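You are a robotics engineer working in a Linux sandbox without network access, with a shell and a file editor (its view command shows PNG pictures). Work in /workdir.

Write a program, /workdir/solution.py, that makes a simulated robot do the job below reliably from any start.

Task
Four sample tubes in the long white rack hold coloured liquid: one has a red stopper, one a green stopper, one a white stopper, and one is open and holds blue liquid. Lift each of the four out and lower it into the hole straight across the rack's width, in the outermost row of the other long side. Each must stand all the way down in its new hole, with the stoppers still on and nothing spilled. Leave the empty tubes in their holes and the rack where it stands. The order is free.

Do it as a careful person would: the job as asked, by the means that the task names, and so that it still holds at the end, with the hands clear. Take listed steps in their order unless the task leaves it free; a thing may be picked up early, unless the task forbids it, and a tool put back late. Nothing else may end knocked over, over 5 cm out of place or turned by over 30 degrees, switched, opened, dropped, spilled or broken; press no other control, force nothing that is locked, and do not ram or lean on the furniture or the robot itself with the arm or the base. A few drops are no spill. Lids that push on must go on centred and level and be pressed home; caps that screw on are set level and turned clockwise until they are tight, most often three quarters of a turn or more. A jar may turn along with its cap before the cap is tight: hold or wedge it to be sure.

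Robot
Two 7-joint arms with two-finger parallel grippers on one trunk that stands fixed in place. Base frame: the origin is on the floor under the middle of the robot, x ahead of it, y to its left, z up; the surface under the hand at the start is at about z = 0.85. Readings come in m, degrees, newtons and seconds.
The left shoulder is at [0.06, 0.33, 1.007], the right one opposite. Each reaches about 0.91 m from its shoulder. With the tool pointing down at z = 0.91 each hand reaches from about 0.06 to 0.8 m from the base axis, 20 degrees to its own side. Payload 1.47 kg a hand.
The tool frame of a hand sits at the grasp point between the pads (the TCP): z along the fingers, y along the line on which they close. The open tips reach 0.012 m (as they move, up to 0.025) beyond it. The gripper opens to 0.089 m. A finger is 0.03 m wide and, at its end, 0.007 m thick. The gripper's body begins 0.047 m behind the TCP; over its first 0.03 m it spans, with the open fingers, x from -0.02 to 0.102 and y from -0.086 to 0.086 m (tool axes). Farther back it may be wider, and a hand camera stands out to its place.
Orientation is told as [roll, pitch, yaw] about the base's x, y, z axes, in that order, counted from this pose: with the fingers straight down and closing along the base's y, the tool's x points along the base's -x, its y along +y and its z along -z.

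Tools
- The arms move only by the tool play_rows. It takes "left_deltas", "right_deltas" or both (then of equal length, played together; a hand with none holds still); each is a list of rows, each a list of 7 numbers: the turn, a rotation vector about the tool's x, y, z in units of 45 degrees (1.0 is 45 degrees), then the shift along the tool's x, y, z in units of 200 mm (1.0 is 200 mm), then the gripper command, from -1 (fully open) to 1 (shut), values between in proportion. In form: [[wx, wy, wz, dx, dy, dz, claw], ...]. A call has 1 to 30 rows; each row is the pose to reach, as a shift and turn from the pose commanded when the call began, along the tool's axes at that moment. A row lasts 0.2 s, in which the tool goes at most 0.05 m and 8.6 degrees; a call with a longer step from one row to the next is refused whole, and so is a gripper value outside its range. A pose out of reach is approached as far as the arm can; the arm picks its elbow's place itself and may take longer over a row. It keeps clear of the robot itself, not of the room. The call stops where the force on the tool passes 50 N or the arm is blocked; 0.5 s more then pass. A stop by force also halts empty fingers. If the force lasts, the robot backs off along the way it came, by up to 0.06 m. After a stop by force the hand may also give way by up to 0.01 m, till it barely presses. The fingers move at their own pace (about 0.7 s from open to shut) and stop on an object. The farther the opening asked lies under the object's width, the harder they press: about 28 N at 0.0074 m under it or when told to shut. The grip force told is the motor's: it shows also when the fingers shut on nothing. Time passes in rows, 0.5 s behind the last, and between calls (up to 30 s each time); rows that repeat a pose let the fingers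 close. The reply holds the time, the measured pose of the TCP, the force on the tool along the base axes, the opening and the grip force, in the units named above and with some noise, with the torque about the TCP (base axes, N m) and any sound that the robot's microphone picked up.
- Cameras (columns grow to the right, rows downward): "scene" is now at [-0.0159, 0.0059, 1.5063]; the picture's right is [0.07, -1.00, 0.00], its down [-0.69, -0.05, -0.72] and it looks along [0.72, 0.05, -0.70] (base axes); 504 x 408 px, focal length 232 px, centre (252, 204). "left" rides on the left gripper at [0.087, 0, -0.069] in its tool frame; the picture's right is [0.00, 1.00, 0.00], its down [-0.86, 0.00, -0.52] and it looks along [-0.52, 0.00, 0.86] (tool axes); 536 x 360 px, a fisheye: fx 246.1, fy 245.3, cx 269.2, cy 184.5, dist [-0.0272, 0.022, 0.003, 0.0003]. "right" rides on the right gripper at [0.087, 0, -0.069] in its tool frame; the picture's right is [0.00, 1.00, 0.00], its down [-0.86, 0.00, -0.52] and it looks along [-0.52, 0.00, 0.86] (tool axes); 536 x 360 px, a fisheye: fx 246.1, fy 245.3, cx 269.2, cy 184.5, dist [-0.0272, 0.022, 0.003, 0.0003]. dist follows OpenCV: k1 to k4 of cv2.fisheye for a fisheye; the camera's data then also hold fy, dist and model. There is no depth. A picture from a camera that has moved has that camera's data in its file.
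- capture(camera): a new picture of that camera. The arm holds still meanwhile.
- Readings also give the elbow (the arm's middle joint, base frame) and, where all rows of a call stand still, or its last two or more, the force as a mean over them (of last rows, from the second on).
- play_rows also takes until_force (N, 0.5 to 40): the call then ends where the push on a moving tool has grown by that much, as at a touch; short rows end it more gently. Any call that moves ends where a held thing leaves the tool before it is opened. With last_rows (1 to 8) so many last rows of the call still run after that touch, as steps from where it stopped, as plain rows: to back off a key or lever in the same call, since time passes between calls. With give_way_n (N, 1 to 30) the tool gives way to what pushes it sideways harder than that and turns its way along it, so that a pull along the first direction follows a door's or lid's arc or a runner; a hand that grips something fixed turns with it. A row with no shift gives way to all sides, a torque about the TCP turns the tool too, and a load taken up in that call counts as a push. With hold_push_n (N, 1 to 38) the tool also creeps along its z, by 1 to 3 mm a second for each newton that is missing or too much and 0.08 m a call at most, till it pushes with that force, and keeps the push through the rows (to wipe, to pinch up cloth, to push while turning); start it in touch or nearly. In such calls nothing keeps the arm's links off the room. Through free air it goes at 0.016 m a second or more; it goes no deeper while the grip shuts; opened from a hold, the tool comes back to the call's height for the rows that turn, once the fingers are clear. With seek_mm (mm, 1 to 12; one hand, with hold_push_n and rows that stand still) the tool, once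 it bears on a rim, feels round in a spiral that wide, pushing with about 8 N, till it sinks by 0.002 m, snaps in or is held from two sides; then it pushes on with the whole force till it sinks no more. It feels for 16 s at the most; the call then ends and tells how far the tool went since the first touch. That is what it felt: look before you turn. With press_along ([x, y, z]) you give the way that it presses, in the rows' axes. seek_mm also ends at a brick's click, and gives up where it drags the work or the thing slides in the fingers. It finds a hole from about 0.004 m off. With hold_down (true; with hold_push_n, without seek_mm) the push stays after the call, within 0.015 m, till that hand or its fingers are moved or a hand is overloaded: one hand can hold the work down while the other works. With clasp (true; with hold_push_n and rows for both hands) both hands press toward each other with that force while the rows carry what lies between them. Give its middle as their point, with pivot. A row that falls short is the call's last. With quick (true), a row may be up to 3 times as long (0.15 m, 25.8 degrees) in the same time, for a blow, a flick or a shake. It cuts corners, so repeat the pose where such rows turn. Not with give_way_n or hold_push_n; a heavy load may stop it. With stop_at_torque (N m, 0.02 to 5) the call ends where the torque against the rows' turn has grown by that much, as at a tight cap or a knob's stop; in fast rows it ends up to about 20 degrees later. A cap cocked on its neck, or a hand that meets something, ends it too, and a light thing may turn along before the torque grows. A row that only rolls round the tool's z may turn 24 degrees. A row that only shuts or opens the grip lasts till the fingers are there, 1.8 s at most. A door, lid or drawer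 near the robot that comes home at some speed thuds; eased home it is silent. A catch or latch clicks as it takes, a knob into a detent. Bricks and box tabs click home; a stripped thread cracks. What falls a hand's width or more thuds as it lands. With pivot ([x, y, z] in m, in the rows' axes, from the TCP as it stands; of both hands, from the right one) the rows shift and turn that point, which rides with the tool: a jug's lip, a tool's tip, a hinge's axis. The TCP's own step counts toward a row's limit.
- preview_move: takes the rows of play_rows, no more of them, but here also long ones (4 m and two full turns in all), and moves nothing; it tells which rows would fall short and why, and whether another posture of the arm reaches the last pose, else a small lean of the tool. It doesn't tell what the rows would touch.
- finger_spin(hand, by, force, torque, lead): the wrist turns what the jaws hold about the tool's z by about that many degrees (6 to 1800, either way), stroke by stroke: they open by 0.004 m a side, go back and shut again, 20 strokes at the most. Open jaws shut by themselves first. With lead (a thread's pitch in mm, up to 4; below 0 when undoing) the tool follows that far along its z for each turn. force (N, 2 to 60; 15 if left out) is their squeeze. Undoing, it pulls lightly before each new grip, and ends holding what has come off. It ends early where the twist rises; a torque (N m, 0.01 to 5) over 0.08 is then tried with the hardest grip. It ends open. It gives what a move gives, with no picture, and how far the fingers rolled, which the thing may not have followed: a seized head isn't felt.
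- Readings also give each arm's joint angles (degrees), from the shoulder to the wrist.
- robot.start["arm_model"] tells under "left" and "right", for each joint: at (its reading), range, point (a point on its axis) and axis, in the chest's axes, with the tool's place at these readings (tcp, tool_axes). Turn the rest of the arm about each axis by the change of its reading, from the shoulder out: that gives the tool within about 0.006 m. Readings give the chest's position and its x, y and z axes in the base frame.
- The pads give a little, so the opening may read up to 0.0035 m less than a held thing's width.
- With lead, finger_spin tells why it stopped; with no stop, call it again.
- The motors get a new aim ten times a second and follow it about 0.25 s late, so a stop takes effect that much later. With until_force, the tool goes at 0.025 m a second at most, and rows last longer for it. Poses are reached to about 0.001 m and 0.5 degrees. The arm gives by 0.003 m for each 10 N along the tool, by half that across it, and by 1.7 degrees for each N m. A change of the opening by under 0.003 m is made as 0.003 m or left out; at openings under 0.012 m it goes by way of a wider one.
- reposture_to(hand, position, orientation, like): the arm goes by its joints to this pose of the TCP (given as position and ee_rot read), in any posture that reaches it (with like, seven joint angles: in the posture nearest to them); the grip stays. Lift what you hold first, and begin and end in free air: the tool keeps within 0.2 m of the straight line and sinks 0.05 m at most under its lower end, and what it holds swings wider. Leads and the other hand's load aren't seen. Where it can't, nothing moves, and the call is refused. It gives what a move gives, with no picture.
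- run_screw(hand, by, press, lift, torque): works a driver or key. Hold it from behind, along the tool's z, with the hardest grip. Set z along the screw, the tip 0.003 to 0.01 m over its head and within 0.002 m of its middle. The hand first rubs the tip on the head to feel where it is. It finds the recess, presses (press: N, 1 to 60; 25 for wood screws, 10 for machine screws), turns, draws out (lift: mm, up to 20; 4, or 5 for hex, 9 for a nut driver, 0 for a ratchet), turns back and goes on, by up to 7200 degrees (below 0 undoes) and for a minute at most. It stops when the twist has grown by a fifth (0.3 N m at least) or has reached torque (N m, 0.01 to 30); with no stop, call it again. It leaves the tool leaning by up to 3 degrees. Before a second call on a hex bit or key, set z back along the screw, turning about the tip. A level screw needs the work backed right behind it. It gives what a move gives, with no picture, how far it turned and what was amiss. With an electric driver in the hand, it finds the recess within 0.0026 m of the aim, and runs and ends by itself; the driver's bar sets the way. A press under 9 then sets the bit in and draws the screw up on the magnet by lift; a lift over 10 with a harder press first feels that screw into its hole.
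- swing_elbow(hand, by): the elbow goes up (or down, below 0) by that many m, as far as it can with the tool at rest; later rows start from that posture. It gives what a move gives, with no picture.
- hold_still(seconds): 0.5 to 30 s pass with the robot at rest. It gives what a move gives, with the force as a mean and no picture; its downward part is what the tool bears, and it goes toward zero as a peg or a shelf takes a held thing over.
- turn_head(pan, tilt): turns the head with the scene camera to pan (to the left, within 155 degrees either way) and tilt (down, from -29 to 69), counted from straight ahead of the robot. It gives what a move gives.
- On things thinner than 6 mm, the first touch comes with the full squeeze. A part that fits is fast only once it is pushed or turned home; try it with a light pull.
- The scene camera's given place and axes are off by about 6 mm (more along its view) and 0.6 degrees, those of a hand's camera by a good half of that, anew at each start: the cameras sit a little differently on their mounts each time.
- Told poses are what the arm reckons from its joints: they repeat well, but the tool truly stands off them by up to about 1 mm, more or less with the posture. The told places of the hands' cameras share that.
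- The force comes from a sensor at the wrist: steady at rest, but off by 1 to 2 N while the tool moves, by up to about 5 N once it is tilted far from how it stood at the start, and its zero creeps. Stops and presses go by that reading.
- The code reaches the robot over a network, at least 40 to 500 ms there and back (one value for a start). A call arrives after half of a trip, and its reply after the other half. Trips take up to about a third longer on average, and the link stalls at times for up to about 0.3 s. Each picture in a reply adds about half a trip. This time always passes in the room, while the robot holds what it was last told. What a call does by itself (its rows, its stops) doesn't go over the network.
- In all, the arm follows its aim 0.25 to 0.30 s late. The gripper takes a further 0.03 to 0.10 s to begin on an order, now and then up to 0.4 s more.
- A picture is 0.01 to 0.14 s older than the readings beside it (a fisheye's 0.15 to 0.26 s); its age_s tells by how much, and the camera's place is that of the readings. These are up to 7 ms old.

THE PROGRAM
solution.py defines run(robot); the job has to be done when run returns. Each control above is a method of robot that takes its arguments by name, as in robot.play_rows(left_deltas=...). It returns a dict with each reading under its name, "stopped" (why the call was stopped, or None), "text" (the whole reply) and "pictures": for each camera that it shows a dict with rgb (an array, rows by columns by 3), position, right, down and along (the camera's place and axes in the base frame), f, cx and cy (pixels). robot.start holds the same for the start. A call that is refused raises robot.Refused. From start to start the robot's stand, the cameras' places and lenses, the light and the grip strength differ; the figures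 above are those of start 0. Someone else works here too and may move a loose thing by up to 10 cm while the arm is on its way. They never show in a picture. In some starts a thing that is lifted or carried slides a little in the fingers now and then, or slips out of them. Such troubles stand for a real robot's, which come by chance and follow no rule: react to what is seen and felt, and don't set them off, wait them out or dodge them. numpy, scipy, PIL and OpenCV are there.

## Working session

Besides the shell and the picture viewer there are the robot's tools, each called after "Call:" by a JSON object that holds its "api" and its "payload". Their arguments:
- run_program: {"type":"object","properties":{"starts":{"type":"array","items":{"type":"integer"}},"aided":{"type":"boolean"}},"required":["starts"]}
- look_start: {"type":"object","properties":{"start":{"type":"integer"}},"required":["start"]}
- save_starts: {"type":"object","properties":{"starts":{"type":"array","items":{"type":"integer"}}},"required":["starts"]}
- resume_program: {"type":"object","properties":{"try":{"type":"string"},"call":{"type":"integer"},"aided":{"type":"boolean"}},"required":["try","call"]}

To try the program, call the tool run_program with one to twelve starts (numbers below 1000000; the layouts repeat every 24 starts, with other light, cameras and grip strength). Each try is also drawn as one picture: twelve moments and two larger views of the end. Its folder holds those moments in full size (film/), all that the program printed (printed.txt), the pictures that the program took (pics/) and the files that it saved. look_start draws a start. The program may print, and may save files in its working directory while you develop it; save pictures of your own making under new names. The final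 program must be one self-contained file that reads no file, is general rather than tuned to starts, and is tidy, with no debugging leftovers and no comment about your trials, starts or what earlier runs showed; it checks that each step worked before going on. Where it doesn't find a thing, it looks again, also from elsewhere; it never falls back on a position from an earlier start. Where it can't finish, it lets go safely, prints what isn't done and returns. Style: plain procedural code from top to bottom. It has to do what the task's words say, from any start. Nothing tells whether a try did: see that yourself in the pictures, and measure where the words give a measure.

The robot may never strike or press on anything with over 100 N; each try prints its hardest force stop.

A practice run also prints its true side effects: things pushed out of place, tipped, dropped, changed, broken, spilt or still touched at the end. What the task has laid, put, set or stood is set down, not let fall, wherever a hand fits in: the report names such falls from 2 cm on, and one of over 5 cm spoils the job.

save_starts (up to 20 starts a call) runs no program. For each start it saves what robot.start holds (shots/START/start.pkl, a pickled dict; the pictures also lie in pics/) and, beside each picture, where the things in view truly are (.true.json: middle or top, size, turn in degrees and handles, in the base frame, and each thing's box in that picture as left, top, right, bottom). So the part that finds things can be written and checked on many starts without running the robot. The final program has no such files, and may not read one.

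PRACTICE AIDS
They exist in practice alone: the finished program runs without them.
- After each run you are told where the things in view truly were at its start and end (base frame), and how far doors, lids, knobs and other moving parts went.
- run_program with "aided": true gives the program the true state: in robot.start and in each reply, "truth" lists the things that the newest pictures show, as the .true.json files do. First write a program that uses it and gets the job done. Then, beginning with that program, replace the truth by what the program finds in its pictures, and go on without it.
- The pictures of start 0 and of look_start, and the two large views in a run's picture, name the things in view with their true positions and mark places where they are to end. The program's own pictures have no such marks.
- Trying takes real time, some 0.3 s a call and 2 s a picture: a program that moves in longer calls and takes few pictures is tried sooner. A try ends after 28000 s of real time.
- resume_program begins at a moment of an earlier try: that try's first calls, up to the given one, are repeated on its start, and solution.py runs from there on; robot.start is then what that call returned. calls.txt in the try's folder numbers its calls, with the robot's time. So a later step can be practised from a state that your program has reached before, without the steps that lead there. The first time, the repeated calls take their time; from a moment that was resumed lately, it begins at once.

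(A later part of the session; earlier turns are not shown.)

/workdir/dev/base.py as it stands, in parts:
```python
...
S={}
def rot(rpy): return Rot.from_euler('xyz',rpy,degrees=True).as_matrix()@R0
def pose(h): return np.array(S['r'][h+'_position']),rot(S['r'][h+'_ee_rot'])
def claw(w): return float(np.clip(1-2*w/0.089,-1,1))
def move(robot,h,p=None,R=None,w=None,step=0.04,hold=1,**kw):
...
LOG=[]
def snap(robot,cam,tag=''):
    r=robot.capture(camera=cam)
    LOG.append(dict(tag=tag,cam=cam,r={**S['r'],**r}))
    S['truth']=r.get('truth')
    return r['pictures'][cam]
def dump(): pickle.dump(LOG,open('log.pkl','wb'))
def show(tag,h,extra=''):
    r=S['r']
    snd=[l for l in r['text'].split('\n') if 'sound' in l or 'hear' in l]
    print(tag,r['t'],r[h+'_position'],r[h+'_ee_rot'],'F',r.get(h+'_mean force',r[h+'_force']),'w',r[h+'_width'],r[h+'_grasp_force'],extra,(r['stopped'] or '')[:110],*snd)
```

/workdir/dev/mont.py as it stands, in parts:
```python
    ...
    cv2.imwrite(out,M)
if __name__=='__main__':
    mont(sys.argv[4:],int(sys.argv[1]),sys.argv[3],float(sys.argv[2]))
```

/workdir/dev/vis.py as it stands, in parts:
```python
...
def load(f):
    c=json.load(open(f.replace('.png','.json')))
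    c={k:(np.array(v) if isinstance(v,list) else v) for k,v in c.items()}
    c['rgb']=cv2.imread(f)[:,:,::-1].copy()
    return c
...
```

View /workdir/view/a.png

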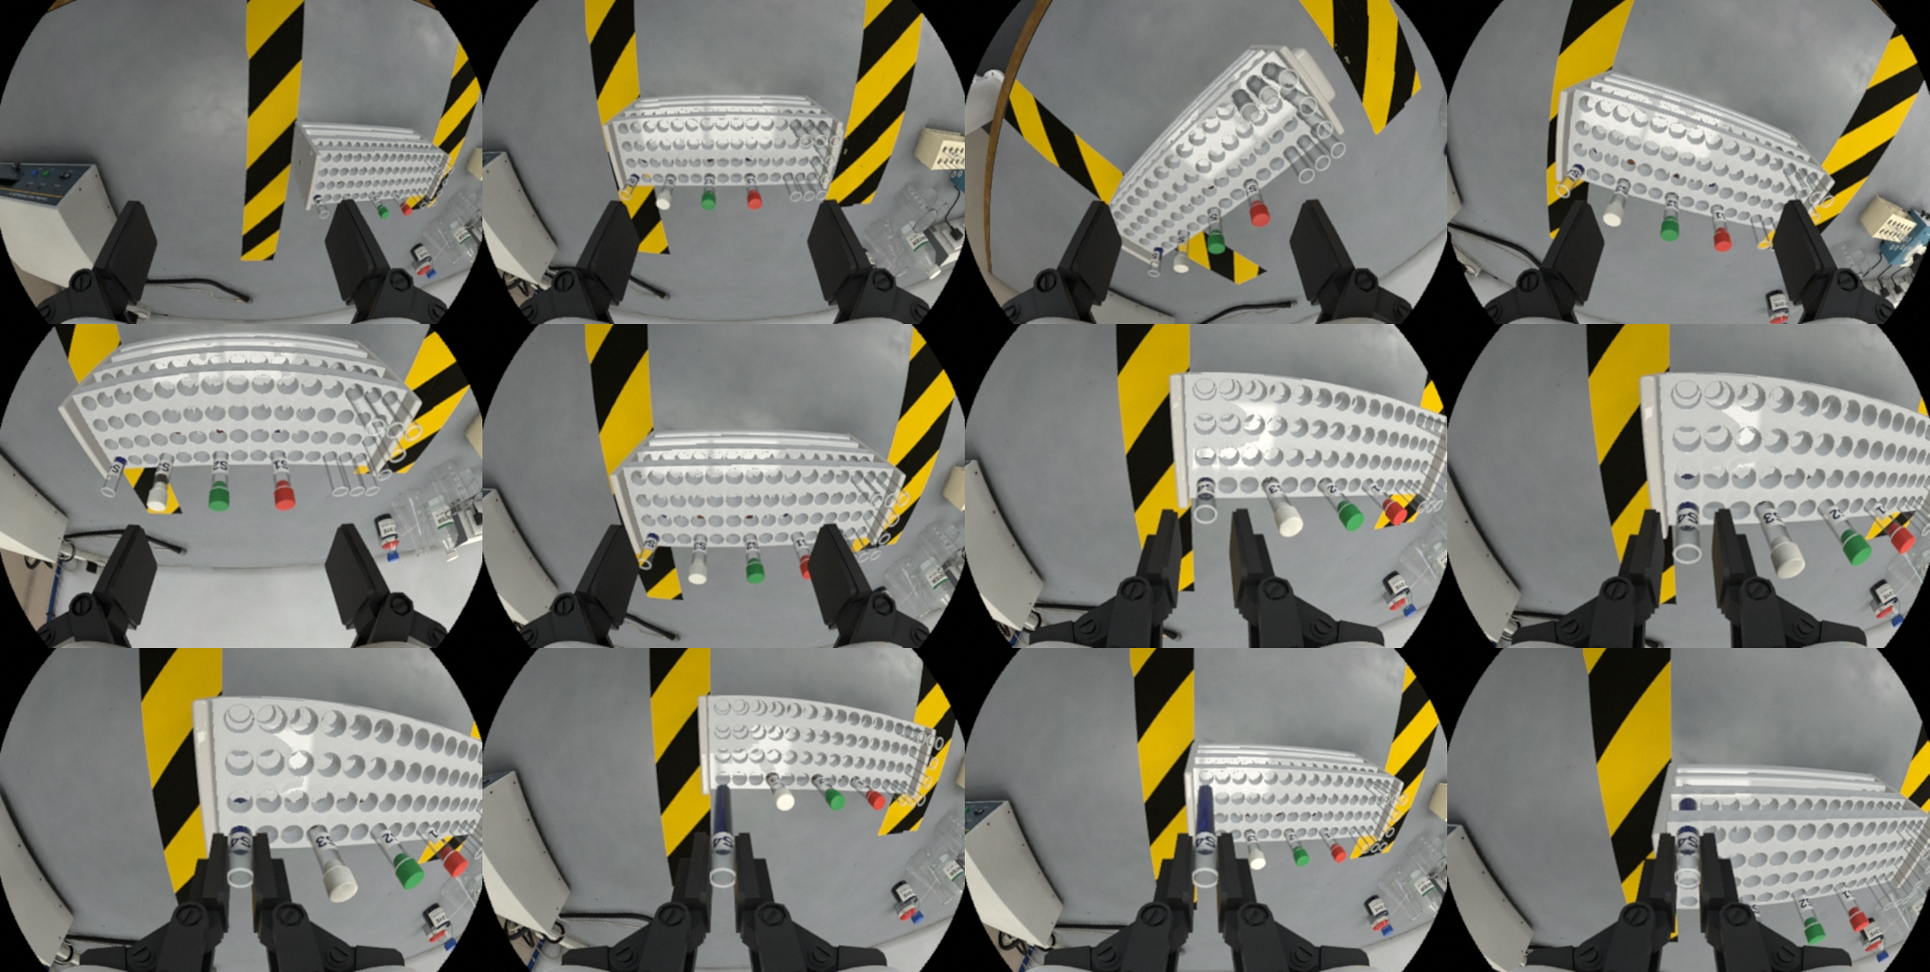

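```bash
cd /workdir; cat > dev/fit.py <<'E'
import numpy as np, cv2, pickle, sys
from scipy.spatial.transform import Rotation as Rot
from scipy.optimize import least_squares
from scipy.ndimage import map_coordinates
PU,PV,RH=0.01522,0.02165,0.0069
def lens(c,q):
    r=np.hypot(q[...,0],q[...,1])+1e-12
    th=np.arctan2(r,q[...,2]); t2=th*th; k=c['dist']
    s=th*(1+t2*(k[0]+t2*(k[1]+t2*(k[2]+t2*k[3]))))/r
    return np.stack([c['cx']+c['f']*q[...,0]*s,c['cy']+c['fy']*q[...,1]*s],-1)
def rays(c,uv):
    x=(uv[...,0]-c['cx'])/c['f']; y=(uv[...,1]-c['cy'])/c['fy']
    d=np.hypot(x,y)+1e-12; th=d.copy(); k=c['dist']
    for _ in range(8):
        t2=th*th; th=d/(1+t2*(k[0]+t2*(k[1]+t2*(k[2]+t2*k[3]))))
    return np.stack([x/d*np.sin(th),y/d*np.sin(th),np.cos(th)],-1)
def told(c):
    A=np.array([c['right'],c['down'],c['along']]).T
    U,_,V=np.linalg.svd(A); T=np.eye(4); T[:3,:3]=U@V; T[:3,3]=c['position']; return T
def se(v):
    T=np.eye(4); T[:3,:3]=Rot.from_rotvec(v[3:6]).as_matrix(); T[:3,3]=v[:3]; return T
def unse(T): return np.r_[T[:3,3],Rot.from_matrix(T[:3,:3]).as_rotvec()]
def proj(c,T,P): return lens(c,(P-T[:3,3])@T[:3,:3])
IJ=np.array([(i-1.5,j-7) for i in range(4) for j in range(15)])
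ANG=np.arange(24)*np.pi/12
DIR=np.stack([np.cos(ANG),np.sin(ANG)],-1)
def edges(c,T,span):
    g=cv2.GaussianBlur(c['rgb'].astype(np.float32).mean(2),(0,0),0.5)
    s=np.arange(-span,span+1e-6,0.0001)
    H=IJ*[PV,PU]
    P=H[:,None,None,:]+DIR[None,:,None,:]*(RH+s)[None,None,:,None]
    P=np.concatenate([P,np.zeros_like(P[...,:1])],-1)
    uv=proj(c,T,P)
    v=map_coordinates(g,[uv[...,1],uv[...,0]],order=3,mode='nearest')
    d=np.gradient(v,axis=-1)
    k=d[...,1:-1].argmax(-1)+1
    tk=lambda a,k:np.take_along_axis(a,k[...,None],-1)[...,0]
    a,b,e=tk(d,k-1),tk(d,k),tk(d,k+1)
    fr=np.clip((a-e)/(2*(a-2*b+e)-1e-9),-1,1)
    rr=RH+s[k]+fr*0.0001
    Q=H[:,None,:]+DIR[None]*rr[...,None]
    Q=np.concatenate([Q,np.zeros_like(Q[...,:1])],-1)
    p=proj(c,T,Q)
    tang=proj(c,T,Q+np.c_[-DIR[:,1],DIR[:,0],0*ANG]*1e-4)-p
    rad=proj(c,T,Q+np.c_[DIR,0*ANG]*1e-4)-p
    sc=np.abs(tang[...,0]*rad[...,1]-tang[...,1]*rad[...,0])/np.linalg.norm(tang,axis=-1)/1e-4
    st=b/1e-4/sc
    lum=np.percentile(v,80)
    ok=(b>a)&(b>e)&(st>0.025*lum)&(st<0.2*lum)&(v.min(-1)>0.45*lum)&(p[...,0]>3)&(p[...,0]<532)&(p[...,1]>3)&(p[...,1]<356)
    hi,ai=np.nonzero(ok)
    return dict(uv=p[ok],ray=rays(c,p[ok]),ij=IJ[hi],ang=ANG[ai],sc=sc[ok],st=st[ok]/lum)
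def resid(e,T,nu,pu=PU,pv=PV):
    d=e['ray']@T[:3,:3].T
    X=T[:2,3]-d[:,:2]*(T[2,3]/d[:,2:])
    rr=np.linalg.norm(X-e['ij']*[pv,pu],axis=1)
    return (rr-RH-nu[0])*e['sc']-nu[1]*np.cos(2*e['ang'])
def pnp(c,T,spans=(0.003,0.002,0.0012,0.001),geom=False):
    for sp in spans:
        e=edges(c,T,sp)
        f=lambda x:resid(e,T@se(x[:6]),x[6:8],PU,PV+(x[8] if geom else 0))
        r=least_squares(f,np.zeros(9 if geom else 8),loss='cauchy',f_scale=0.3,x_scale=[1e-3]*3+[5e-3]*3+[1e-3,1]+[1e-4]*geom)
        T=T@se(r.x[:6])
    return T,e,r
def ortho(c,T,x0=-0.06,x1=0.06,y0=-0.15,y1=0.15,res=0.001,z=0):
    X,Y=np.meshgrid(np.arange(x0,x1,res),np.arange(y0,y1,res),indexing='ij')
    uv=proj(c,T,np.stack([X,Y,np.full_like(X,z)],-1)).astype(np.float32)
    return cv2.remap(c['rgb'],uv[...,0],uv[...,1],cv2.INTER_LINEAR)
def template(res=0.001):
    X,Y=np.meshgrid(np.arange(-0.042,0.0421,res),np.arange(-0.116,0.1161,res),indexing='ij')
    d=np.min([np.hypot(X-i*PV,Y-j*PU) for i,j in IJ],0)
    return np.clip((d-RH)/res+.5,0,1).astype(np.float32)
TP=template()
def coarse(c,T):
    best=(-1,)
    for z in np.arange(-0.008,0.0081,0.002):
        g=ortho(c,T,z=z).astype(np.float32).mean(2)
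        g=np.clip(g-cv2.GaussianBlur(g,(0,0),6),-15,15)
        m=cv2.matchTemplate(g,TP,cv2.TM_CCOEFF_NORMED)
        i,j=np.unravel_index(m.argmax(),m.shape)
        if m.max()>best[0]: best=(m.max(),-0.06+0.042+i*0.001,-0.15+0.116+j*0.001,z)
    return best
if __name__=='__main__':
    np.set_printoptions(precision=2,suppress=True,linewidth=200)
    for run in sys.argv[1:]:
        L=pickle.load(open(run+'/log.pkl','rb'))
        y15=[t for t in L[0]['r']['truth'] if 'hole 15' in t['name']][0]['top'][1]
        W=se([0.464,y15+7*PU,0.947,0,0,0])
        for l in L:
            if l['tag'] not in ('survey','across0','across2'): continue
            c=l['r']['pictures'][l['cam']]
            T0=np.linalg.inv(W)@told(c)
            b=coarse(c,T0)
            T=se([-b[1],-b[2],-b[3],0,0,0])@T0
            T,e,r=pnp(c,T,geom=True)
            print(run[-6:],l['tag'][:7],'%.2f'%b[0],len(e['uv']),'mad %.2f'%np.median(abs(r.fun)),'off',unse(np.linalg.inv(T0)@T)*([1e3]*3+[57.3]*3),'r,c2,pv',r.x[6:]*[1e3,1,1e3])
E
python3 dev/fit.py runs/006_start{0,1,2,3,4,5}
```

```text
start0 survey 0.75 1090 mad 0.17 off [ 1.67 -1.99 -0.36  0.35 -0.42  0.21] r,c2,pv [-0.15  0.07 -0.02]
start0 survey 0.71 1024 mad 0.17 off [ 1.23 -2.51 -0.44  0.29 -0.29  0.26] r,c2,pv [-0.14  0.01  0.01]
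start0 survey 0.72 1113 mad 0.16 off [ 2.47 -1.57  0.1   0.46 -0.63  0.17] r,c2,pv [-0.13  0.02 -0.07]
start0 survey 0.84 1268 mad 0.15 off [ 1.81 -4.14 -1.81  0.24 -0.56  0.16] r,c2,pv [-0.15  0.01 -0.05]
start0 survey 0.77 1195 mad 0.16 off [ 1.52 -2.01 -0.24  0.37 -0.49  0.2 ] r,c2,pv [-0.14  0.08 -0.03]
start0 across0 0.73 1019 mad 0.15 off [-13.34  -2.81   0.18   0.24  -0.42   0.23] r,c2,pv [-0.25  0.04 -0.07]
start0 across2 0.64 1007 mad 0.16 off [ 1.81 -2.74  0.21  0.15 -0.46  0.21] r,c2,pv [-0.15  0.07 -0.01]
start1 survey 0.59 1133 mad 0.20 off [ 0.49  1.73 16.89 -0.19 -0.18  0.51] r,c2,pv [-0.13  0.05 -0.03]
start1 survey 0.58 1079 mad 0.18 off [-0.19  2.03 17.6  -0.44 -0.14  0.48] r,c2,pv [-0.12 -0.02 -0.04]
start1 survey 0.56 1137 mad 0.17 off [14.58  4.74 19.26 -0.35 -0.13  0.48] r,c2,pv [-0.12  0.    0.01]
start1 survey 0.79 1260 mad 0.15 off [-0.17 -0.75 15.08 -0.38 -0.19  0.44] r,c2,pv [-0.13 -0.   -0.04]
start1 survey 0.56 1171 mad 0.15 off [ 0.07  0.84 17.12 -0.3  -0.16  0.45] r,c2,pv [-0.14  0.   -0.05]
start1 across0 0.64 1011 mad 0.14 off [-15.75   1.07  17.47  -0.23   0.02   0.48] r,c2,pv [-0.21  0.03 -0.05]
start1 across2 0.50 1038 mad 0.16 off [-0.12  0.73 16.95 -0.34 -0.09  0.44] r,c2,pv [-0.13  0.06 -0.01]
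start2 survey 0.74 1057 mad 0.18 off [ 1.1  -3.32  8.62  0.11 -0.14  0.24] r,c2,pv [-0.13  0.03 -0.04]
start2 survey 0.69 1037 mad 0.17 off [ 2.06 -2.99  9.53  0.01 -0.21  0.16] r,c2,pv [-0.12 -0.01 -0.03]
start2 survey 0.70 1055 mad 0.17 off [ 1.41 -4.01  8.44  0.11 -0.21  0.21] r,c2,pv [-0.1   0.01  0.01]
start2 survey 0.82 1236 mad 0.15 off [ 1.28 -5.02  7.6   0.13 -0.28  0.18] r,c2,pv [-0.12 -0.02 -0.05]
start2 survey 0.76 1157 mad 0.16 off [ 1.47 -3.44  8.77  0.17 -0.21  0.2 ] r,c2,pv [-0.11  0.   -0.03]
start2 across0 0.72 916 mad 0.16 off [-14.11  -3.24   8.85   0.18  -0.15   0.18] r,c2,pv [-0.19  0.03 -0.06]
start2 across2 0.62 997 mad 0.16 off [ 1.69 -3.77  8.86  0.04 -0.25  0.16] r,c2,pv [-0.12  0.02  0.02]
start3 survey 0.70 762 mad 0.20 off [ 0.69  2.22 11.3   0.54 -0.18  0.16] r,c2,pv [-0.01  0.06 -0.09]
start3 survey 0.71 609 mad 0.22 off [ 0.14 -0.82 11.24  0.05 -0.01  0.23] r,c2,pv [-0.04  0.09 -0.01]
start3 survey 0.67 845 mad 0.20 off [ 0.65  0.11 11.54  0.06 -0.12  0.08] r,c2,pv [-0.05  0.03 -0.03]
start3 survey 0.81 957 mad 0.17 off [ 0.09 -2.36  9.94 -0.12 -0.14  0.07] r,c2,pv [-0.05  0.01 -0.  ]
start3 survey 0.73 822 mad 0.17 off [ 0.43 -0.55 11.46  0.01 -0.16  0.14] r,c2,pv [-0.08 -0.03 -0.11]
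start3 across0 0.71 555 mad 0.18 off [-14.19  -0.5   10.77  -0.03  -0.3    0.1 ] r,c2,pv [-0.06  0.09 -0.03]
start3 across2 0.59 696 mad 0.18 off [ 0.17  0.43 11.51  0.14 -0.02  0.09] r,c2,pv [0.02 0.12 0.08]
start4 survey 0.71 989 mad 0.18 off [4.82 0.51 3.43 0.17 0.29 0.01] r,c2,pv [-0.09  0.05 -0.  ]
start4 survey 0.69 937 mad 0.19 off [ 4.8  -1.09  2.6   0.03  0.43  0.01] r,c2,pv [-0.1   0.04 -0.03]
start4 survey 0.72 932 mad 0.19 off [ 4.61  0.31  3.41  0.06  0.27 -0.02] r,c2,pv [-0.07  0.03  0.1 ]
start4 survey 0.83 1154 mad 0.16 off [ 4.73 -1.98  2.13  0.06  0.37 -0.02] r,c2,pv [-0.08  0.02 -0.03]
start4 survey 0.77 1049 mad 0.16 off [4.65 0.51 3.26 0.27 0.32 0.  ] r,c2,pv [-0.12 -0.   -0.08]
start4 across0 0.75 838 mad 0.17 off [-10.08  -0.63   3.17  -0.09   0.23  -0.02] r,c2,pv [-0.19  0.05  0.02]
start4 across2 0.63 875 mad 0.17 off [ 4.55  0.39  3.43  0.16  0.4  -0.03] r,c2,pv [-0.1   0.01 -0.01]
start5 survey 0.76 1116 mad 0.15 off [ 7.93 -4.39  7.6   0.01 -0.41  0.21] r,c2,pv [-0.15  0.07 -0.03]
start5 survey 0.74 1049 mad 0.16 off [ 7.03 -5.53  7.22 -0.03 -0.56  0.11] r,c2,pv [-0.15  0.01 -0.07]
start5 survey 0.72 1089 mad 0.15 off [ 8.16 -3.94  7.79  0.03 -0.45  0.24] r,c2,pv [-0.14  0.02 -0.04]
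start5 survey 0.84 1275 mad 0.15 off [ 8.14 -6.05  5.95 -0.03 -0.54  0.17] r,c2,pv [-0.14  0.01 -0.06]
start5 survey 0.78 1196 mad 0.15 off [ 7.99 -4.77  7.79  0.02 -0.48  0.19] r,c2,pv [-0.13  0.03 -0.01]
start5 across0 0.73 1027 mad 0.15 off [-7.57 -4.28  8.08  0.05 -0.41  0.22] r,c2,pv [-0.23  0.05 -0.07]
start5 across2 0.64 1027 mad 0.15 off [ 8.   -4.39  7.95 -0.02 -0.48  0.2 ] r,c2,pv [-0.15  0.06 -0.05]
```

```bash
cd /workdir; cat dev/base.py > solution.py; cat >> solution.py <<'E'
def things(name,tr=None): return [t for t in (tr or S['r']['truth']) if t['name']==name]
def held(h):
    p=pose(h)[0]
    ts=things('sample tube')
    t=min(ts,key=lambda t:np.linalg.norm(np.array(t['centre'])[:2]-p[:2]))
    return '%s t%s'%(t['centre'],t['tilt'])
def run(robot):
    S['r']=robot.start
    for c in ('left','right','scene'): LOG.append(dict(tag='start',cam=c,r=robot.start))
    ys=sorted(set(t['centre'][1] for t in things('sample tube')))
    h,o,s=('left','right',1) if ys[0]>-0.08 else ('right','left',-1)
    move(robot,o,[0.33,-s*0.36,1.2],rot([0,0,0]))
    x,y,zg=0.4962,ys[2],0.988
    f=open('probe.txt','w')
    move(robot,h,[x,y,1.05],rot([0,0,0]),0.026)
    move(robot,h,[x,y,zg],step=0.01)
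    move(robot,h,w=0,hold=2); snap(robot,h,'grip')
    move(robot,h,[x,y,zg+0.085],step=0.008)
    x-=0.0649; y-=0.0004
    move(robot,h,[x,y,zg+0.085],step=0.01)
    offs=[(d,0) for d in (-5,-3,-2,-1.5,-1,-0.5,0,0.5,1,1.5,2,3,5)]+[(0,d) for d in (-3,-2,-1.5,-1,-0.5,0.5,1,1.5,2,3)]
    for dx,dy in offs:
        p=np.array([x+dx/1000,y+dy/1000,zg+0.069])
        move(robot,h,p+[0,0,0.008])
        r=move(robot,h,p,hold=2); f0=np.array(r[h+'_mean force']); p0=r[h+'_position']
        snap(robot,h,'probe')
        r=move(robot,h,p-[0,0,0.016],step=0.002,until_force=2.5,hold=0)
        st=bool(r['stopped'])
        r=S['r']=robot.hold_still(seconds=0.5)
        print(dx,dy,p0,st,r[h+'_position'],np.round(np.array(r[h+'_mean force'])-f0,2),r[h+'_ft_torque'],held(h),file=f,flush=True)
        move(robot,h,p+[0,0,0.008])
    move(robot,h,[x,y,zg+0.075])
    move(robot,h,[x,y,zg-0.003],step=0.005,until_force=3)
    move(robot,h,w=0.026,hold=2)
    move(robot,h,[x,y,1.1],step=0.015)
    dump()
E
```

```text
(no output)
```

Call:
{"api": "run_program", "payload": {"starts": [2], "aided": true}}

```text
start 2: the program ran to its end; ended at 182 s after 149 calls; force stops 0; side effects: sample/cap tipped; sample/cap was pushed out of place; sample/cap came off; sample/cap was dropped, not set down; picture: runs/007_start2/film.png
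truly, at the start (base frame, m): sample tube middle [0.496, -0.107, 0.937], turned -90.0 degrees; white rack front row hole 15 top [0.432, -0.107, 0.887], turned -90.0 degrees; sample tube middle [0.496, -0.061, 0.937], turned -90.0 degrees; white rack front row hole 12 top [0.432, -0.061, 0.887], turned -90.0 degrees; sample tube middle [0.496, -0.015, 0.937], turned -90.0 degrees; white rack front row hole 9 top [0.431, -0.016, 0.887], turned -90.0 degrees; sample tube middle [0.496, 0.031, 0.937], turned -90.0 degrees; white rack front row hole 6 top [0.431, 0.03, 0.887], turned -90.0 degrees; tube stopper middle [0.496, 0.031, 0.989], turned -90.0 degrees; glass test tube middle [0.432, 0.106, 0.937], turned -90.0 degrees; glass test tube middle [0.432, 0.091, 0.937], turned -90.0 degrees; glass test tube middle [0.432, 0.076, 0.937], turned -90.0 degrees; glass test tube middle [0.453, 0.106, 0.937], turned -90.0 degrees; tube stopper middle [0.496, -0.014, 0.989], turned -90.0 degrees; glass test tube middle [0.475, 0.106, 0.937], turned -90.0 degrees; glass test tube middle [0.497, 0.106, 0.937], turned -90.0 degrees
truly, at the end (base frame, m): sample tube middle [0.496, -0.107, 0.937], turned -90.0 degrees; white rack front row hole 15 top [0.432, -0.107, 0.887], turned -90.0 degrees; sample tube middle [0.496, -0.061, 0.937], turned -90.0 degrees; white rack front row hole 12 top [0.432, -0.061, 0.887], turned -90.0 degrees; sample tube middle [0.432, -0.015, 0.937], turned -61.0 degrees; white rack front row hole 9 top [0.431, -0.016, 0.887], turned -90.0 degrees; sample tube middle [0.496, 0.031, 0.937], turned -90.0 degrees; white rack front row hole 6 top [0.431, 0.03, 0.887], turned -90.0 degrees; tube stopper middle [0.496, -0.06, 0.989], turned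 -90.0 degrees; tube stopper middle [0.496, 0.031, 0.989], turned -90.0 degrees; glass test tube middle [0.432, 0.076, 0.937], turned -90.0 degrees; glass test tube middle [0.432, 0.091, 0.937], turned -90.0 degrees; glass test tube middle [0.497, 0.076, 0.937], turned -90.0 degrees; glass test tube middle [0.432, 0.106, 0.937], turned -90.0 degrees; glass test tube middle [0.453, 0.106, 0.937], turned -90.0 degrees; glass test tube middle [0.497, 0.091, 0.937], turned -90.0 degrees
```

```bash
cd /workdir; cat $(ls -d runs/*_start2 | tail -1)/probe.txt
```

```text
-5 0 [0.426, -0.0159, 1.0569] True [0.4266, -0.0159, 1.0528] [-0.03 -0.09  0.24] [-0.02, 0.01, 0.01] [0.431, -0.016, 0.937] t1
-3 0 [0.4281, -0.0153, 1.0573] False [0.4283, -0.0151, 1.0407] [0.1  0.08 0.14] [-0.01, 0.01, 0.01] [0.431, -0.016, 0.937] t1
-2 0 [0.4291, -0.0158, 1.0573] False [0.429, -0.0157, 1.0409] [-0.11  0.22  0.03] [-0.03, 0.01, 0.01] [0.431, -0.016, 0.937] t1
-1.5 0 [0.4299, -0.0154, 1.0568] False [0.43, -0.0155, 1.0408] [-0.06 -0.15  0.32] [-0.04, 0.0, 0.01] [0.431, -0.016, 0.937] t1
-1 0 [0.4297, -0.0153, 1.0573] False [0.4297, -0.0156, 1.0411] [ 0.05 -0.06 -0.1 ] [-0.01, 0.01, 0.01] [0.431, -0.016, 0.937] t1
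-0.5 0 [0.4307, -0.0157, 1.0573] False [0.4311, -0.0159, 1.0412] [-0.02  0.12  0.2 ] [-0.06, -0.01, 0.01] [0.431, -0.016, 0.937] t1
0 0 [0.4309, -0.0157, 1.0569] False [0.4314, -0.0155, 1.0413] [-0.11 -0.17  0.  ] [-0.01, -0.02, 0.01] [0.431, -0.016, 0.937] t1
0.5 0 [0.4318, -0.0156, 1.0575] False [0.4317, -0.0155, 1.041] [-0.09 -0.11  0.4 ] [-0.01, -0.01, 0.01] [0.431, -0.016, 0.937] t1
1 0 [0.4318, -0.0154, 1.0568] False [0.432, -0.0156, 1.0411] [ 0.04  0.07 -0.05] [-0.02, 0.0, 0.01] [0.431, -0.016, 0.937] t1
1.5 0 [0.4329, -0.0158, 1.0564] False [0.433, -0.0153, 1.0408] [0.08 0.06 0.06] [-0.01, -0.02, 0.01] [0.431, -0.016, 0.937] t1
2 0 [0.4325, -0.0155, 1.0569] False [0.4331, -0.0156, 1.0411] [-0.11 -0.17  0.07] [0.01, -0.01, 0.01] [0.431, -0.016, 0.937] t1
3 0 [0.4339, -0.0158, 1.0571] False [0.4342, -0.0159, 1.0408] [-0.15 -0.01  0.18] [0.0, -0.04, 0.01] [0.431, -0.016, 0.937] t1
5 0 [0.436, -0.0157, 1.0572] False [0.436, -0.0152, 1.0411] [-0.25  0.13  0.19] [-0.05, -0.02, 0.01] [0.431, -0.016, 0.937] t1
0 -3 [0.4311, -0.0185, 1.0565] False [0.4312, -0.0186, 1.0413] [-0.13 -0.03  0.27] [-0.06, -0.03, 0.01] [0.431, -0.016, 0.937] t1
0 -2 [0.4315, -0.0175, 1.0567] False [0.4313, -0.0173, 1.0412] [-0.18 -0.05  0.24] [-0.02, -0.04, 0.01] [0.431, -0.016, 0.937] t1
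0 -1.5 [0.4312, -0.0174, 1.0573] False [0.4315, -0.0171, 1.0413] [-0.22 -0.01  0.1 ] [-0.05, -0.03, 0.01] [0.431, -0.016, 0.937] t1
0 -1 [0.4312, -0.0164, 1.0569] False [0.4315, -0.0167, 1.0416] [ 0.14 -0.12  0.41] [-0.02, 0.0, 0.01] [0.431, -0.016, 0.937] t1
0 -0.5 [0.4309, -0.0161, 1.0568] False [0.4312, -0.0159, 1.0409] [0.19 0.02 0.34] [-0.07, 0.01, 0.01] [0.431, -0.016, 0.937] t1
0 0.5 [0.431, -0.0149, 1.0572] False [0.4309, -0.0148, 1.041] [-0.35  0.07 -0.03] [-0.03, -0.04, 0.01] [0.431, -0.016, 0.937] t1
0 1 [0.4312, -0.0148, 1.0566] False [0.4311, -0.0147, 1.0406] [-0.24  0.21  0.26] [-0.07, -0.02, 0.01] [0.431, -0.016, 0.937] t1
0 1.5 [0.4311, -0.0148, 1.0569] False [0.4313, -0.0139, 1.0415] [-0.12  0.23  0.17] [-0.08, -0.02, 0.01] [0.431, -0.016, 0.937] t1
0 2 [0.431, -0.0139, 1.0562] False [0.4316, -0.0136, 1.0406] [ 0.02 -0.12  0.29] [-0.01, -0.01, 0.01] [0.431, -0.016, 0.937] t1
0 3 [0.4312, -0.0126, 1.0568] False [0.431, -0.0124, 1.041] [-0.14 -0.15 -0.13] [-0.02, -0.04, 0.01] [0.431, -0.016, 0.937] t1
```

```bash
cd /workdir; python3 - <<'E'
import cv2,numpy as np,glob
fs=sorted(glob.glob('runs/007_start2/pics/*right.png'))[1:5]
ims=[cv2.resize(cv2.imread(f)[90:360,170:370],None,fx=2,fy=2,interpolation=cv2.INTER_CUBIC) for f in fs]
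cv2.imwrite('view/a.png',np.hstack(ims))
import pickle
L=pickle.load(open('runs/007_start2/log.pkl','rb'))
for l in L[3:7]:
    r=l['r']; print(r['right_position'],r['right_width'],[(t['name'],t['centre'],t['tilt']) for t in r['truth'] if 'centre' in t and t['centre'][0]<0.45 and 'glass' not in t['name']])
E
```

```text
[0.4957, -0.0154, 0.9878] 0.014 []
[0.426, -0.0159, 1.0569] 0.014 [('sample tube', [0.427, -0.016, 1.006], 0), ('tube stopper', [0.427, -0.016, 1.058], 0)]
[0.4281, -0.0153, 1.0573] 0.014 [('sample tube', [0.431, -0.016, 0.937], 1), ('tube stopper', [0.429, -0.015, 1.059], 0)]
[0.4291, -0.0158, 1.0573] 0.014 [('sample tube', [0.431, -0.016, 0.937], 1), ('tube stopper', [0.429, -0.016, 1.059], 0)]
```

View /workdir/view/a.png

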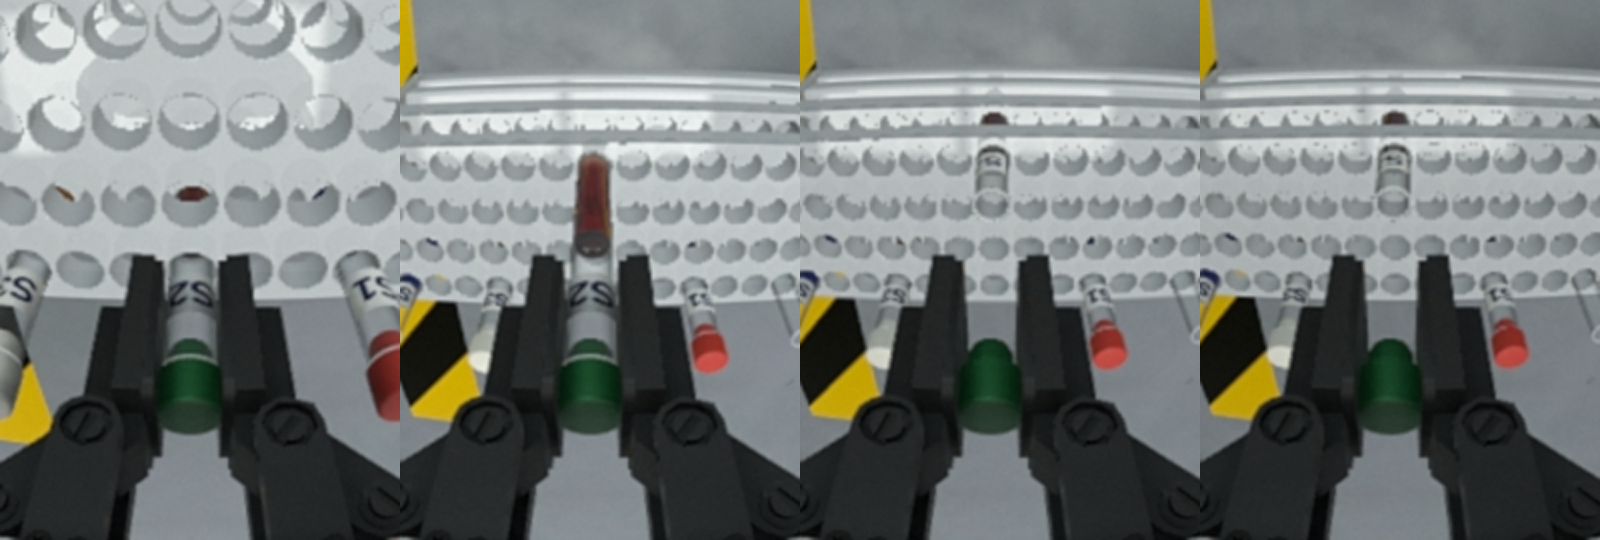

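```bash
cd /workdir; cat > dev/cal.py <<'E'
import sys; sys.path.insert(0,'dev')
from fit import *
import fit
fit.PV=0.02162
def calib(L,verbose=True):
    y15=[t for t in L[0]['r']['truth'] if 'hole 15' in t['name']][0]['top'][1]
    W=se([0.464,y15+7*PU,0.953,0,0,0])
    cs=[l['r']['pictures'][l['cam']] for l in L if l['tag']=='survey']
    c=cs[3]; T0=np.linalg.inv(W)@told(c); b=coarse(c,T0)
    T,e,r=pnp(c,se([-b[1],-b[2],-b[3],0,0,0])@T0)
    X=np.linalg.inv(T0)@T
    es=[]
    for c in cs:
        T0=np.linalg.inv(W)@told(c)@X
        T,e,r=pnp(c,T0,spans=(0.004,0.003,0.002,0.0012,0.001)); es.append((e,r.x[6:8]))
    def f(x):
        Wi=np.linalg.inv(W@se([*x[:3],0,0,x[3]])); X=se(x[4:10]); out=[]
        for k,(c,(e,nu)) in enumerate(zip(cs,es)):
            p=x[10+6*k:16+6*k]
            r=resid(e,Wi@told(c)@se(p)@X,nu,PU,0.02162)
            out+=[np.sign(r)*np.sqrt(np.log1p((r/0.3)**2))*0.4,p/([0.0002]*3+[0.0006]*3)]
        return np.concatenate(out)
    x0=np.r_[0,0,0,0,unse(X),np.zeros(6*len(cs))]
    r=least_squares(f,x0,x_scale=1e-3)
    x=r.x; sd=np.sqrt(np.diag(np.linalg.inv(r.jac.T@r.jac)))
    if verbose: print('rack',x[:4]*[1e3,1e3,1e3,57.3],'cam',x[4:10]*([1e3]*3+[57.3]*3),'sd',sd[:7]*1e3,'pert',np.abs(x[10:].reshape(-1,6)).max(0)*([1e3]*3+[57.3]*3))
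    return W@se([*x[:3],0,0,x[3]]),se(x[4:10])
if __name__=='__main__':
    np.set_printoptions(precision=2,suppress=True,linewidth=200)
    for run in sys.argv[1:]:
        L=pickle.load(open(run+'/log.pkl','rb'))
        pickle.dump(calib(L),open(run+'/cal.pkl','wb'))
E
python3 dev/cal.py runs/006_start{0,1,2,3,4,5}
python3 - <<'E'
import cv2,numpy as np,pickle
L=pickle.load(open('runs/006_start0/log.pkl','rb'))
a=[l for l in L if l['tag']=='survey'][0]['r']['pictures']['left']['rgb']
b=[l for l in L if l['tag']=='around2'][0]['r']['pictures']['left']['rgb']
g=lambda im:(255*(im/255.)**0.55).astype(np.uint8)[:,:,::-1]
A=cv2.resize(g(a)[215:355,80:220],None,fx=6,fy=6,interpolation=cv2.INTER_CUBIC)
B=cv2.resize(g(b)[200:340,200:340],None,fx=6,fy=6,interpolation=cv2.INTER_CUBIC)
cv2.imwrite('view/a.png',np.hstack([A,B]))
E
```

```text
rack [-0.08  0.46 -0.45  0.17] cam [ 1.8   0.47 -4.97  0.27 -0.37  0.06] sd [0.27 0.29 0.59 2.15 0.43 0.42 0.51] pert [0.18 0.06 0.07 0.01 0.02 0.01]
rack [ 0.9   1.76 -0.4   0.18] cam [ 1.45  4.41 12.63 -0.39 -0.05  0.32] sd [0.26 0.29 0.58 2.13 0.42 0.41 0.51] pert [0.2  0.08 0.19 0.01 0.02 0.01]
rack [-0.28  1.57 -1.33  0.17] cam [ 2.6  -1.47  4.68  0.07 -0.12  0.07] sd [0.27 0.3  0.59 2.16 0.45 0.42 0.51] pert [0.07 0.09 0.11 0.01 0.01 0.02]
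rack [-0.26  0.83 -0.93  0.28] cam [ 0.66  1.84  7.01 -0.07  0.03 -0.1 ] sd [0.27 0.3  0.59 2.21 0.43 0.43 0.51] pert [0.09 0.13 0.1  0.01 0.01 0.01]
rack [-1.05 -1.22 -0.88  0.02] cam [ 3.42  1.81 -1.6   0.09  0.36 -0.02] sd [0.27 0.31 0.6  2.22 0.46 0.43 0.51] pert [0.08 0.11 0.06 0.01 0.01 0.01]
rack [ 1.05 -1.8  -0.95  0.1 ] cam [ 6.05 -1.41  3.88 -0.08 -0.43  0.11] sd [0.27 0.3  0.59 2.15 0.45 0.42 0.51] pert [0.1  0.08 0.15 0.02 0.01 0.02]
```

View /workdir/view/a.png

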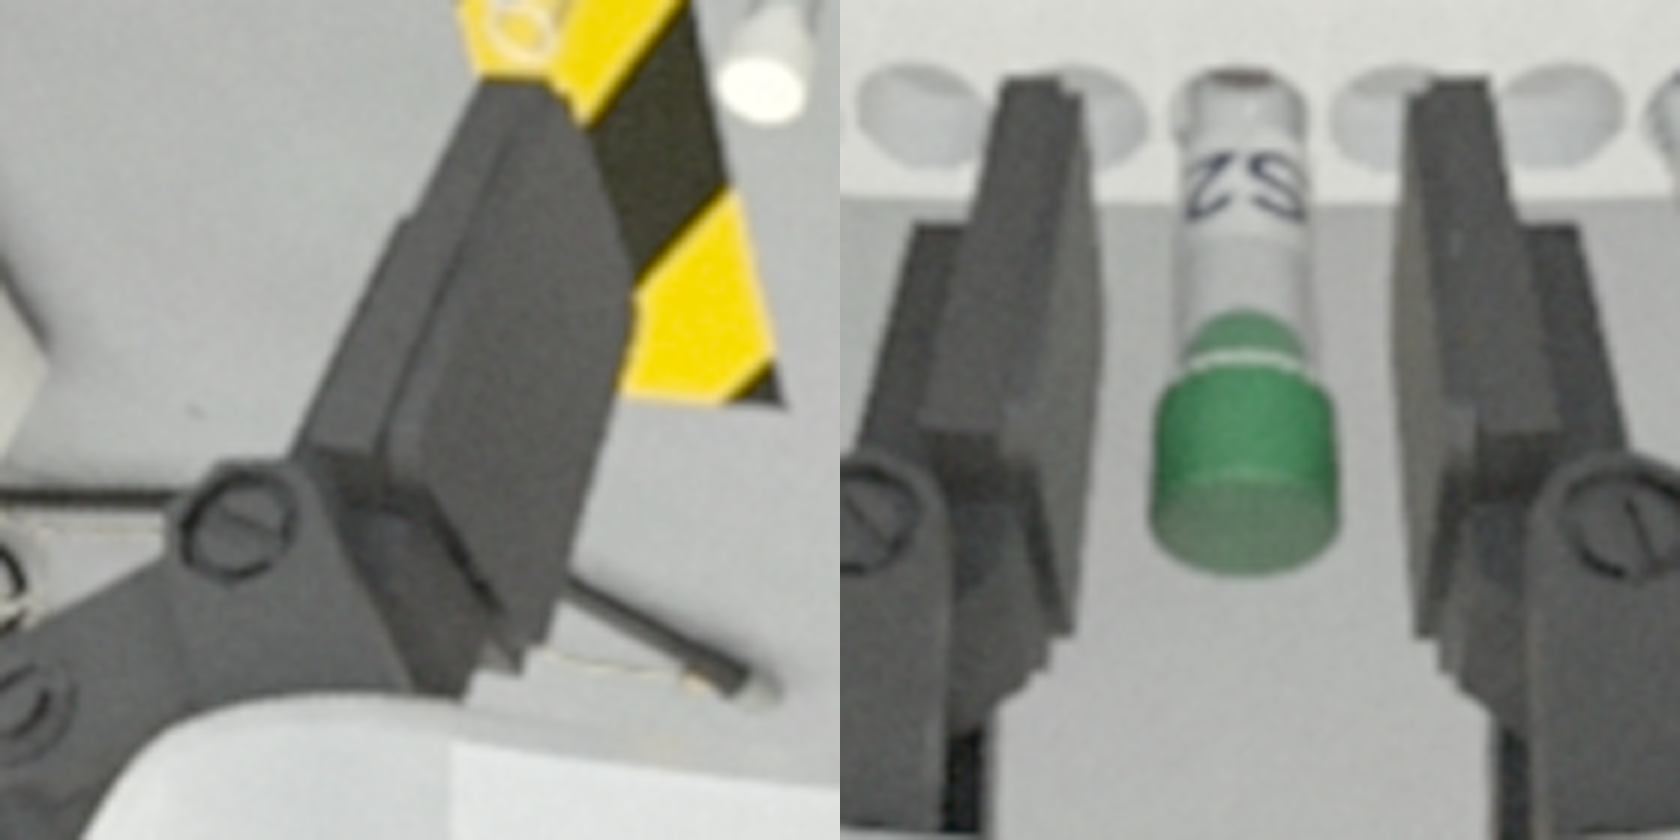

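```bash
cd /workdir; cat > dev/t2.py <<'E'
import sys; sys.path.insert(0,'dev')
from fit import *
np.set_printoptions(precision=1,suppress=True,linewidth=200)
L=pickle.load(open('runs/006_start0/log.pkl','rb')); W,X=pickle.load(open('runs/006_start0/cal.pkl','rb'))
def tool(r,h):
    T=np.eye(4); T[:3,:3]=Rot.from_euler('xyz',r[h+'_ee_rot'],degrees=True).as_matrix()@np.diag([-1,1,-1]); T[:3,3]=r[h+'_position']; return T
M=[np.linalg.inv(tool(l['r'],'left'))@told(l['r']['pictures']['left']) for l in L if l['cam']=='left']
print(np.mean(M,0).round(5).tolist(), np.std(M,0)[:3,3]*1e3)
M=np.mean(M,0)@X
c=L[3]['r']['pictures']['left']
for n,(a,b) in dict(neartip=(570,97),fartip=(638,295),fartop=(545,642),neartop=(425,487),backtip=(548,76)).items():
    d=M[:3,:3]@rays(c,np.array([80+(a+.5)/6-.5,215+(b+.5)/6-.5]))
    print(n,(M[:3,3]+d*(-0.04435-M[1,3])/d[1])*1e3)
for n,(a,b,a2) in dict(neartip=(1080,95,1410),fartip=(1103,300,1393),fartop=(1075,635,1415)).items():
    d=M[:3,:3]@rays(c,np.array([200+(a-840+.5)/6-.5,200+(b+.5)/6-.5]))
    d2=M[:3,:3]@rays(c,np.array([200+(a2-840+.5)/6-.5,200+(b+.5)/6-.5]))
    t=0.0264/(d2[1]-d[1]); print(n,(M[:3,3]+d*t)*1e3,(M[:3,3]+d2*t)*1e3)
E
python3 dev/t2.py
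```

```text
[[0.00178, -0.85575, -0.51738, 0.08661], [1.0, 0.00127, 0.00135, 0.00019], [-0.0005, -0.51738, 0.85575, -0.06874], [0.0, 0.0, 0.0, 1.0]] [0.2 0.2 0.2]
neartip [ 12.6 -44.4  10.4]
fartip [-12.4 -44.4  10.9]
fartop [-14.5 -44.4 -25. ]
neartop [ 10.8 -44.4 -27. ]
backtip [ 16.9 -44.4   7.9]
neartip [ 16.1 -12.8  19.3] [15.9 13.6 19.6]
fartip [ -8.8 -12.8  20.3] [-8.9 13.6 20.6]
fartop [-13.  -12.7 -13.2] [-13.2  13.7 -12.9]
```

```bash
cd /workdir; sed -i "s/    print(tag,r\['t'\]\(.*\),\*snd)/    print(tag,r['t']\1,*snd,file=OUT,flush=True)/" dev/base.py; sed -i "s/^LOG=\[\]/LOG=[]; OUT=open('log.txt','w')/" dev/base.py; tail -3 dev/base.py
cat dev/base.py > solution.py; cat >> solution.py <<'E'
def things(name,tr=None): return [t for t in (tr or S['r']['truth']) if t['name']==name]
def near(h):
    p=pose(h)[0]
    return min(things('sample tube'),key=lambda t:np.linalg.norm(np.array(t['centre'])[:2]-p[:2]))
def rel(h): return np.array(near(h)['centre'])-pose(h)[0]
def held(h): return 'REL %s tilt %s'%(np.round(rel(h)*1000,1),near(h)['tilt'])
def run(robot):
    S['r']=robot.start
    for c in ('left','right','scene'): LOG.append(dict(tag='start',cam=c,r=robot.start))
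    ys=sorted(set(t['centre'][1] for t in things('sample tube')))
    yc=ys[0]+0.107
    h,o,s=('left','right',1) if ys[0]>-0.08 else ('right','left',-1)
    move(robot,o,[0.33,-s*0.36,1.2],rot([0,0,0]))
    for p,e in [([0.43,yc,1.10],[0,0,0]),([0.44,yc-0.03*s,1.05],[0,0,45*s]),([0.44,yc+0.02*s,1.05],[0,0,-20*s]),([0.46,yc,1.05],[0,-25,0]),([0.43,yc-0.04,1.04],[0,0,0])]:
        move(robot,h,p,rot(e),hold=2); show('view',h)
        snap(robot,h,'survey')
    def check(tag,r0):
        show(tag,h,held(h))
        if np.linalg.norm(rel(h)-r0)>0.002:
            print('SLIDE',tag,held(h),S['r'][h+'_width'],S['r']['stopped']); snap(robot,h,'slide'); r0[:]=rel(h)
        return S['r'][h+'_width']>0.008
    try:
      for k in range(4):
        ts=sorted([t['centre'] for t in things('sample tube',S['truth']) if t['centre'][0]>0.46],key=lambda c:c[1])
        x,y,_=ts[0]
        zg=0.994 if k==0 else 0.985
        move(robot,h,[x,y,1.05],rot([0,0,0]),0.026)
        move(robot,h,[x,y,zg],step=0.01,until_force=5); show('%d down'%k,h,held(h))
        move(robot,h,w=0,hold=2); show('%d grip'%k,h,held(h)); r0=rel(h)
        snap(robot,h,'grip%d'%k)
        for dz in (0.03,0.06,0.085):
            move(robot,h,[x,y,zg+dz],step=0.008)
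            if not check('%d up'%k,r0): return
        x-=0.0649; y-=0.0003
        move(robot,h,[x,y,zg+0.085],step=0.01)
        if not check('%d across'%k,r0): return
        snap(robot,h,'across%d'%k)
        for dx,dy in [(0,0),(-1,-1),(-1,0),(0,-1),(1,0),(0,1),(1,1),None]:
            zf=0.887+0.05-r0[2]
            move(robot,h,[x+dx/1e3,y+dy/1e3,zf+0.068],step=0.006)
            r=move(robot,h,[x+dx/1e3,y+dy/1e3,zf+0.056],step=0.001,until_force=2)
            if not check('%d try'%k,r0): return
            if not r['stopped']: break
            print('catch',k,dx,dy)
        r=move(robot,h,[x+dx/1e3,y+dy/1e3,zf-0.003],step=0.005,until_force=4); check('%d in'%k,r0)
        if r['stopped'] and pose(h)[0][2]>zf+0.01: return
        move(robot,h,w=0.026,hold=2); show('%d open'%k,h,held(h))
        move(robot,h,[x,y,1.05],step=0.015)
        snap(robot,h,'done%d'%k)
    finally: dump()
E
```

```text
    r=S['r']
    snd=[l for l in r['text'].split('\n') if 'sound' in l or 'hear' in l]
    print(tag,r['t'],r[h+'_position'],r[h+'_ee_rot'],'F',r.get(h+'_mean force',r[h+'_force']),'w',r[h+'_width'],r[h+'_grasp_force'],extra,(r['stopped'] or '')[:110],*snd,file=OUT,flush=True)
```

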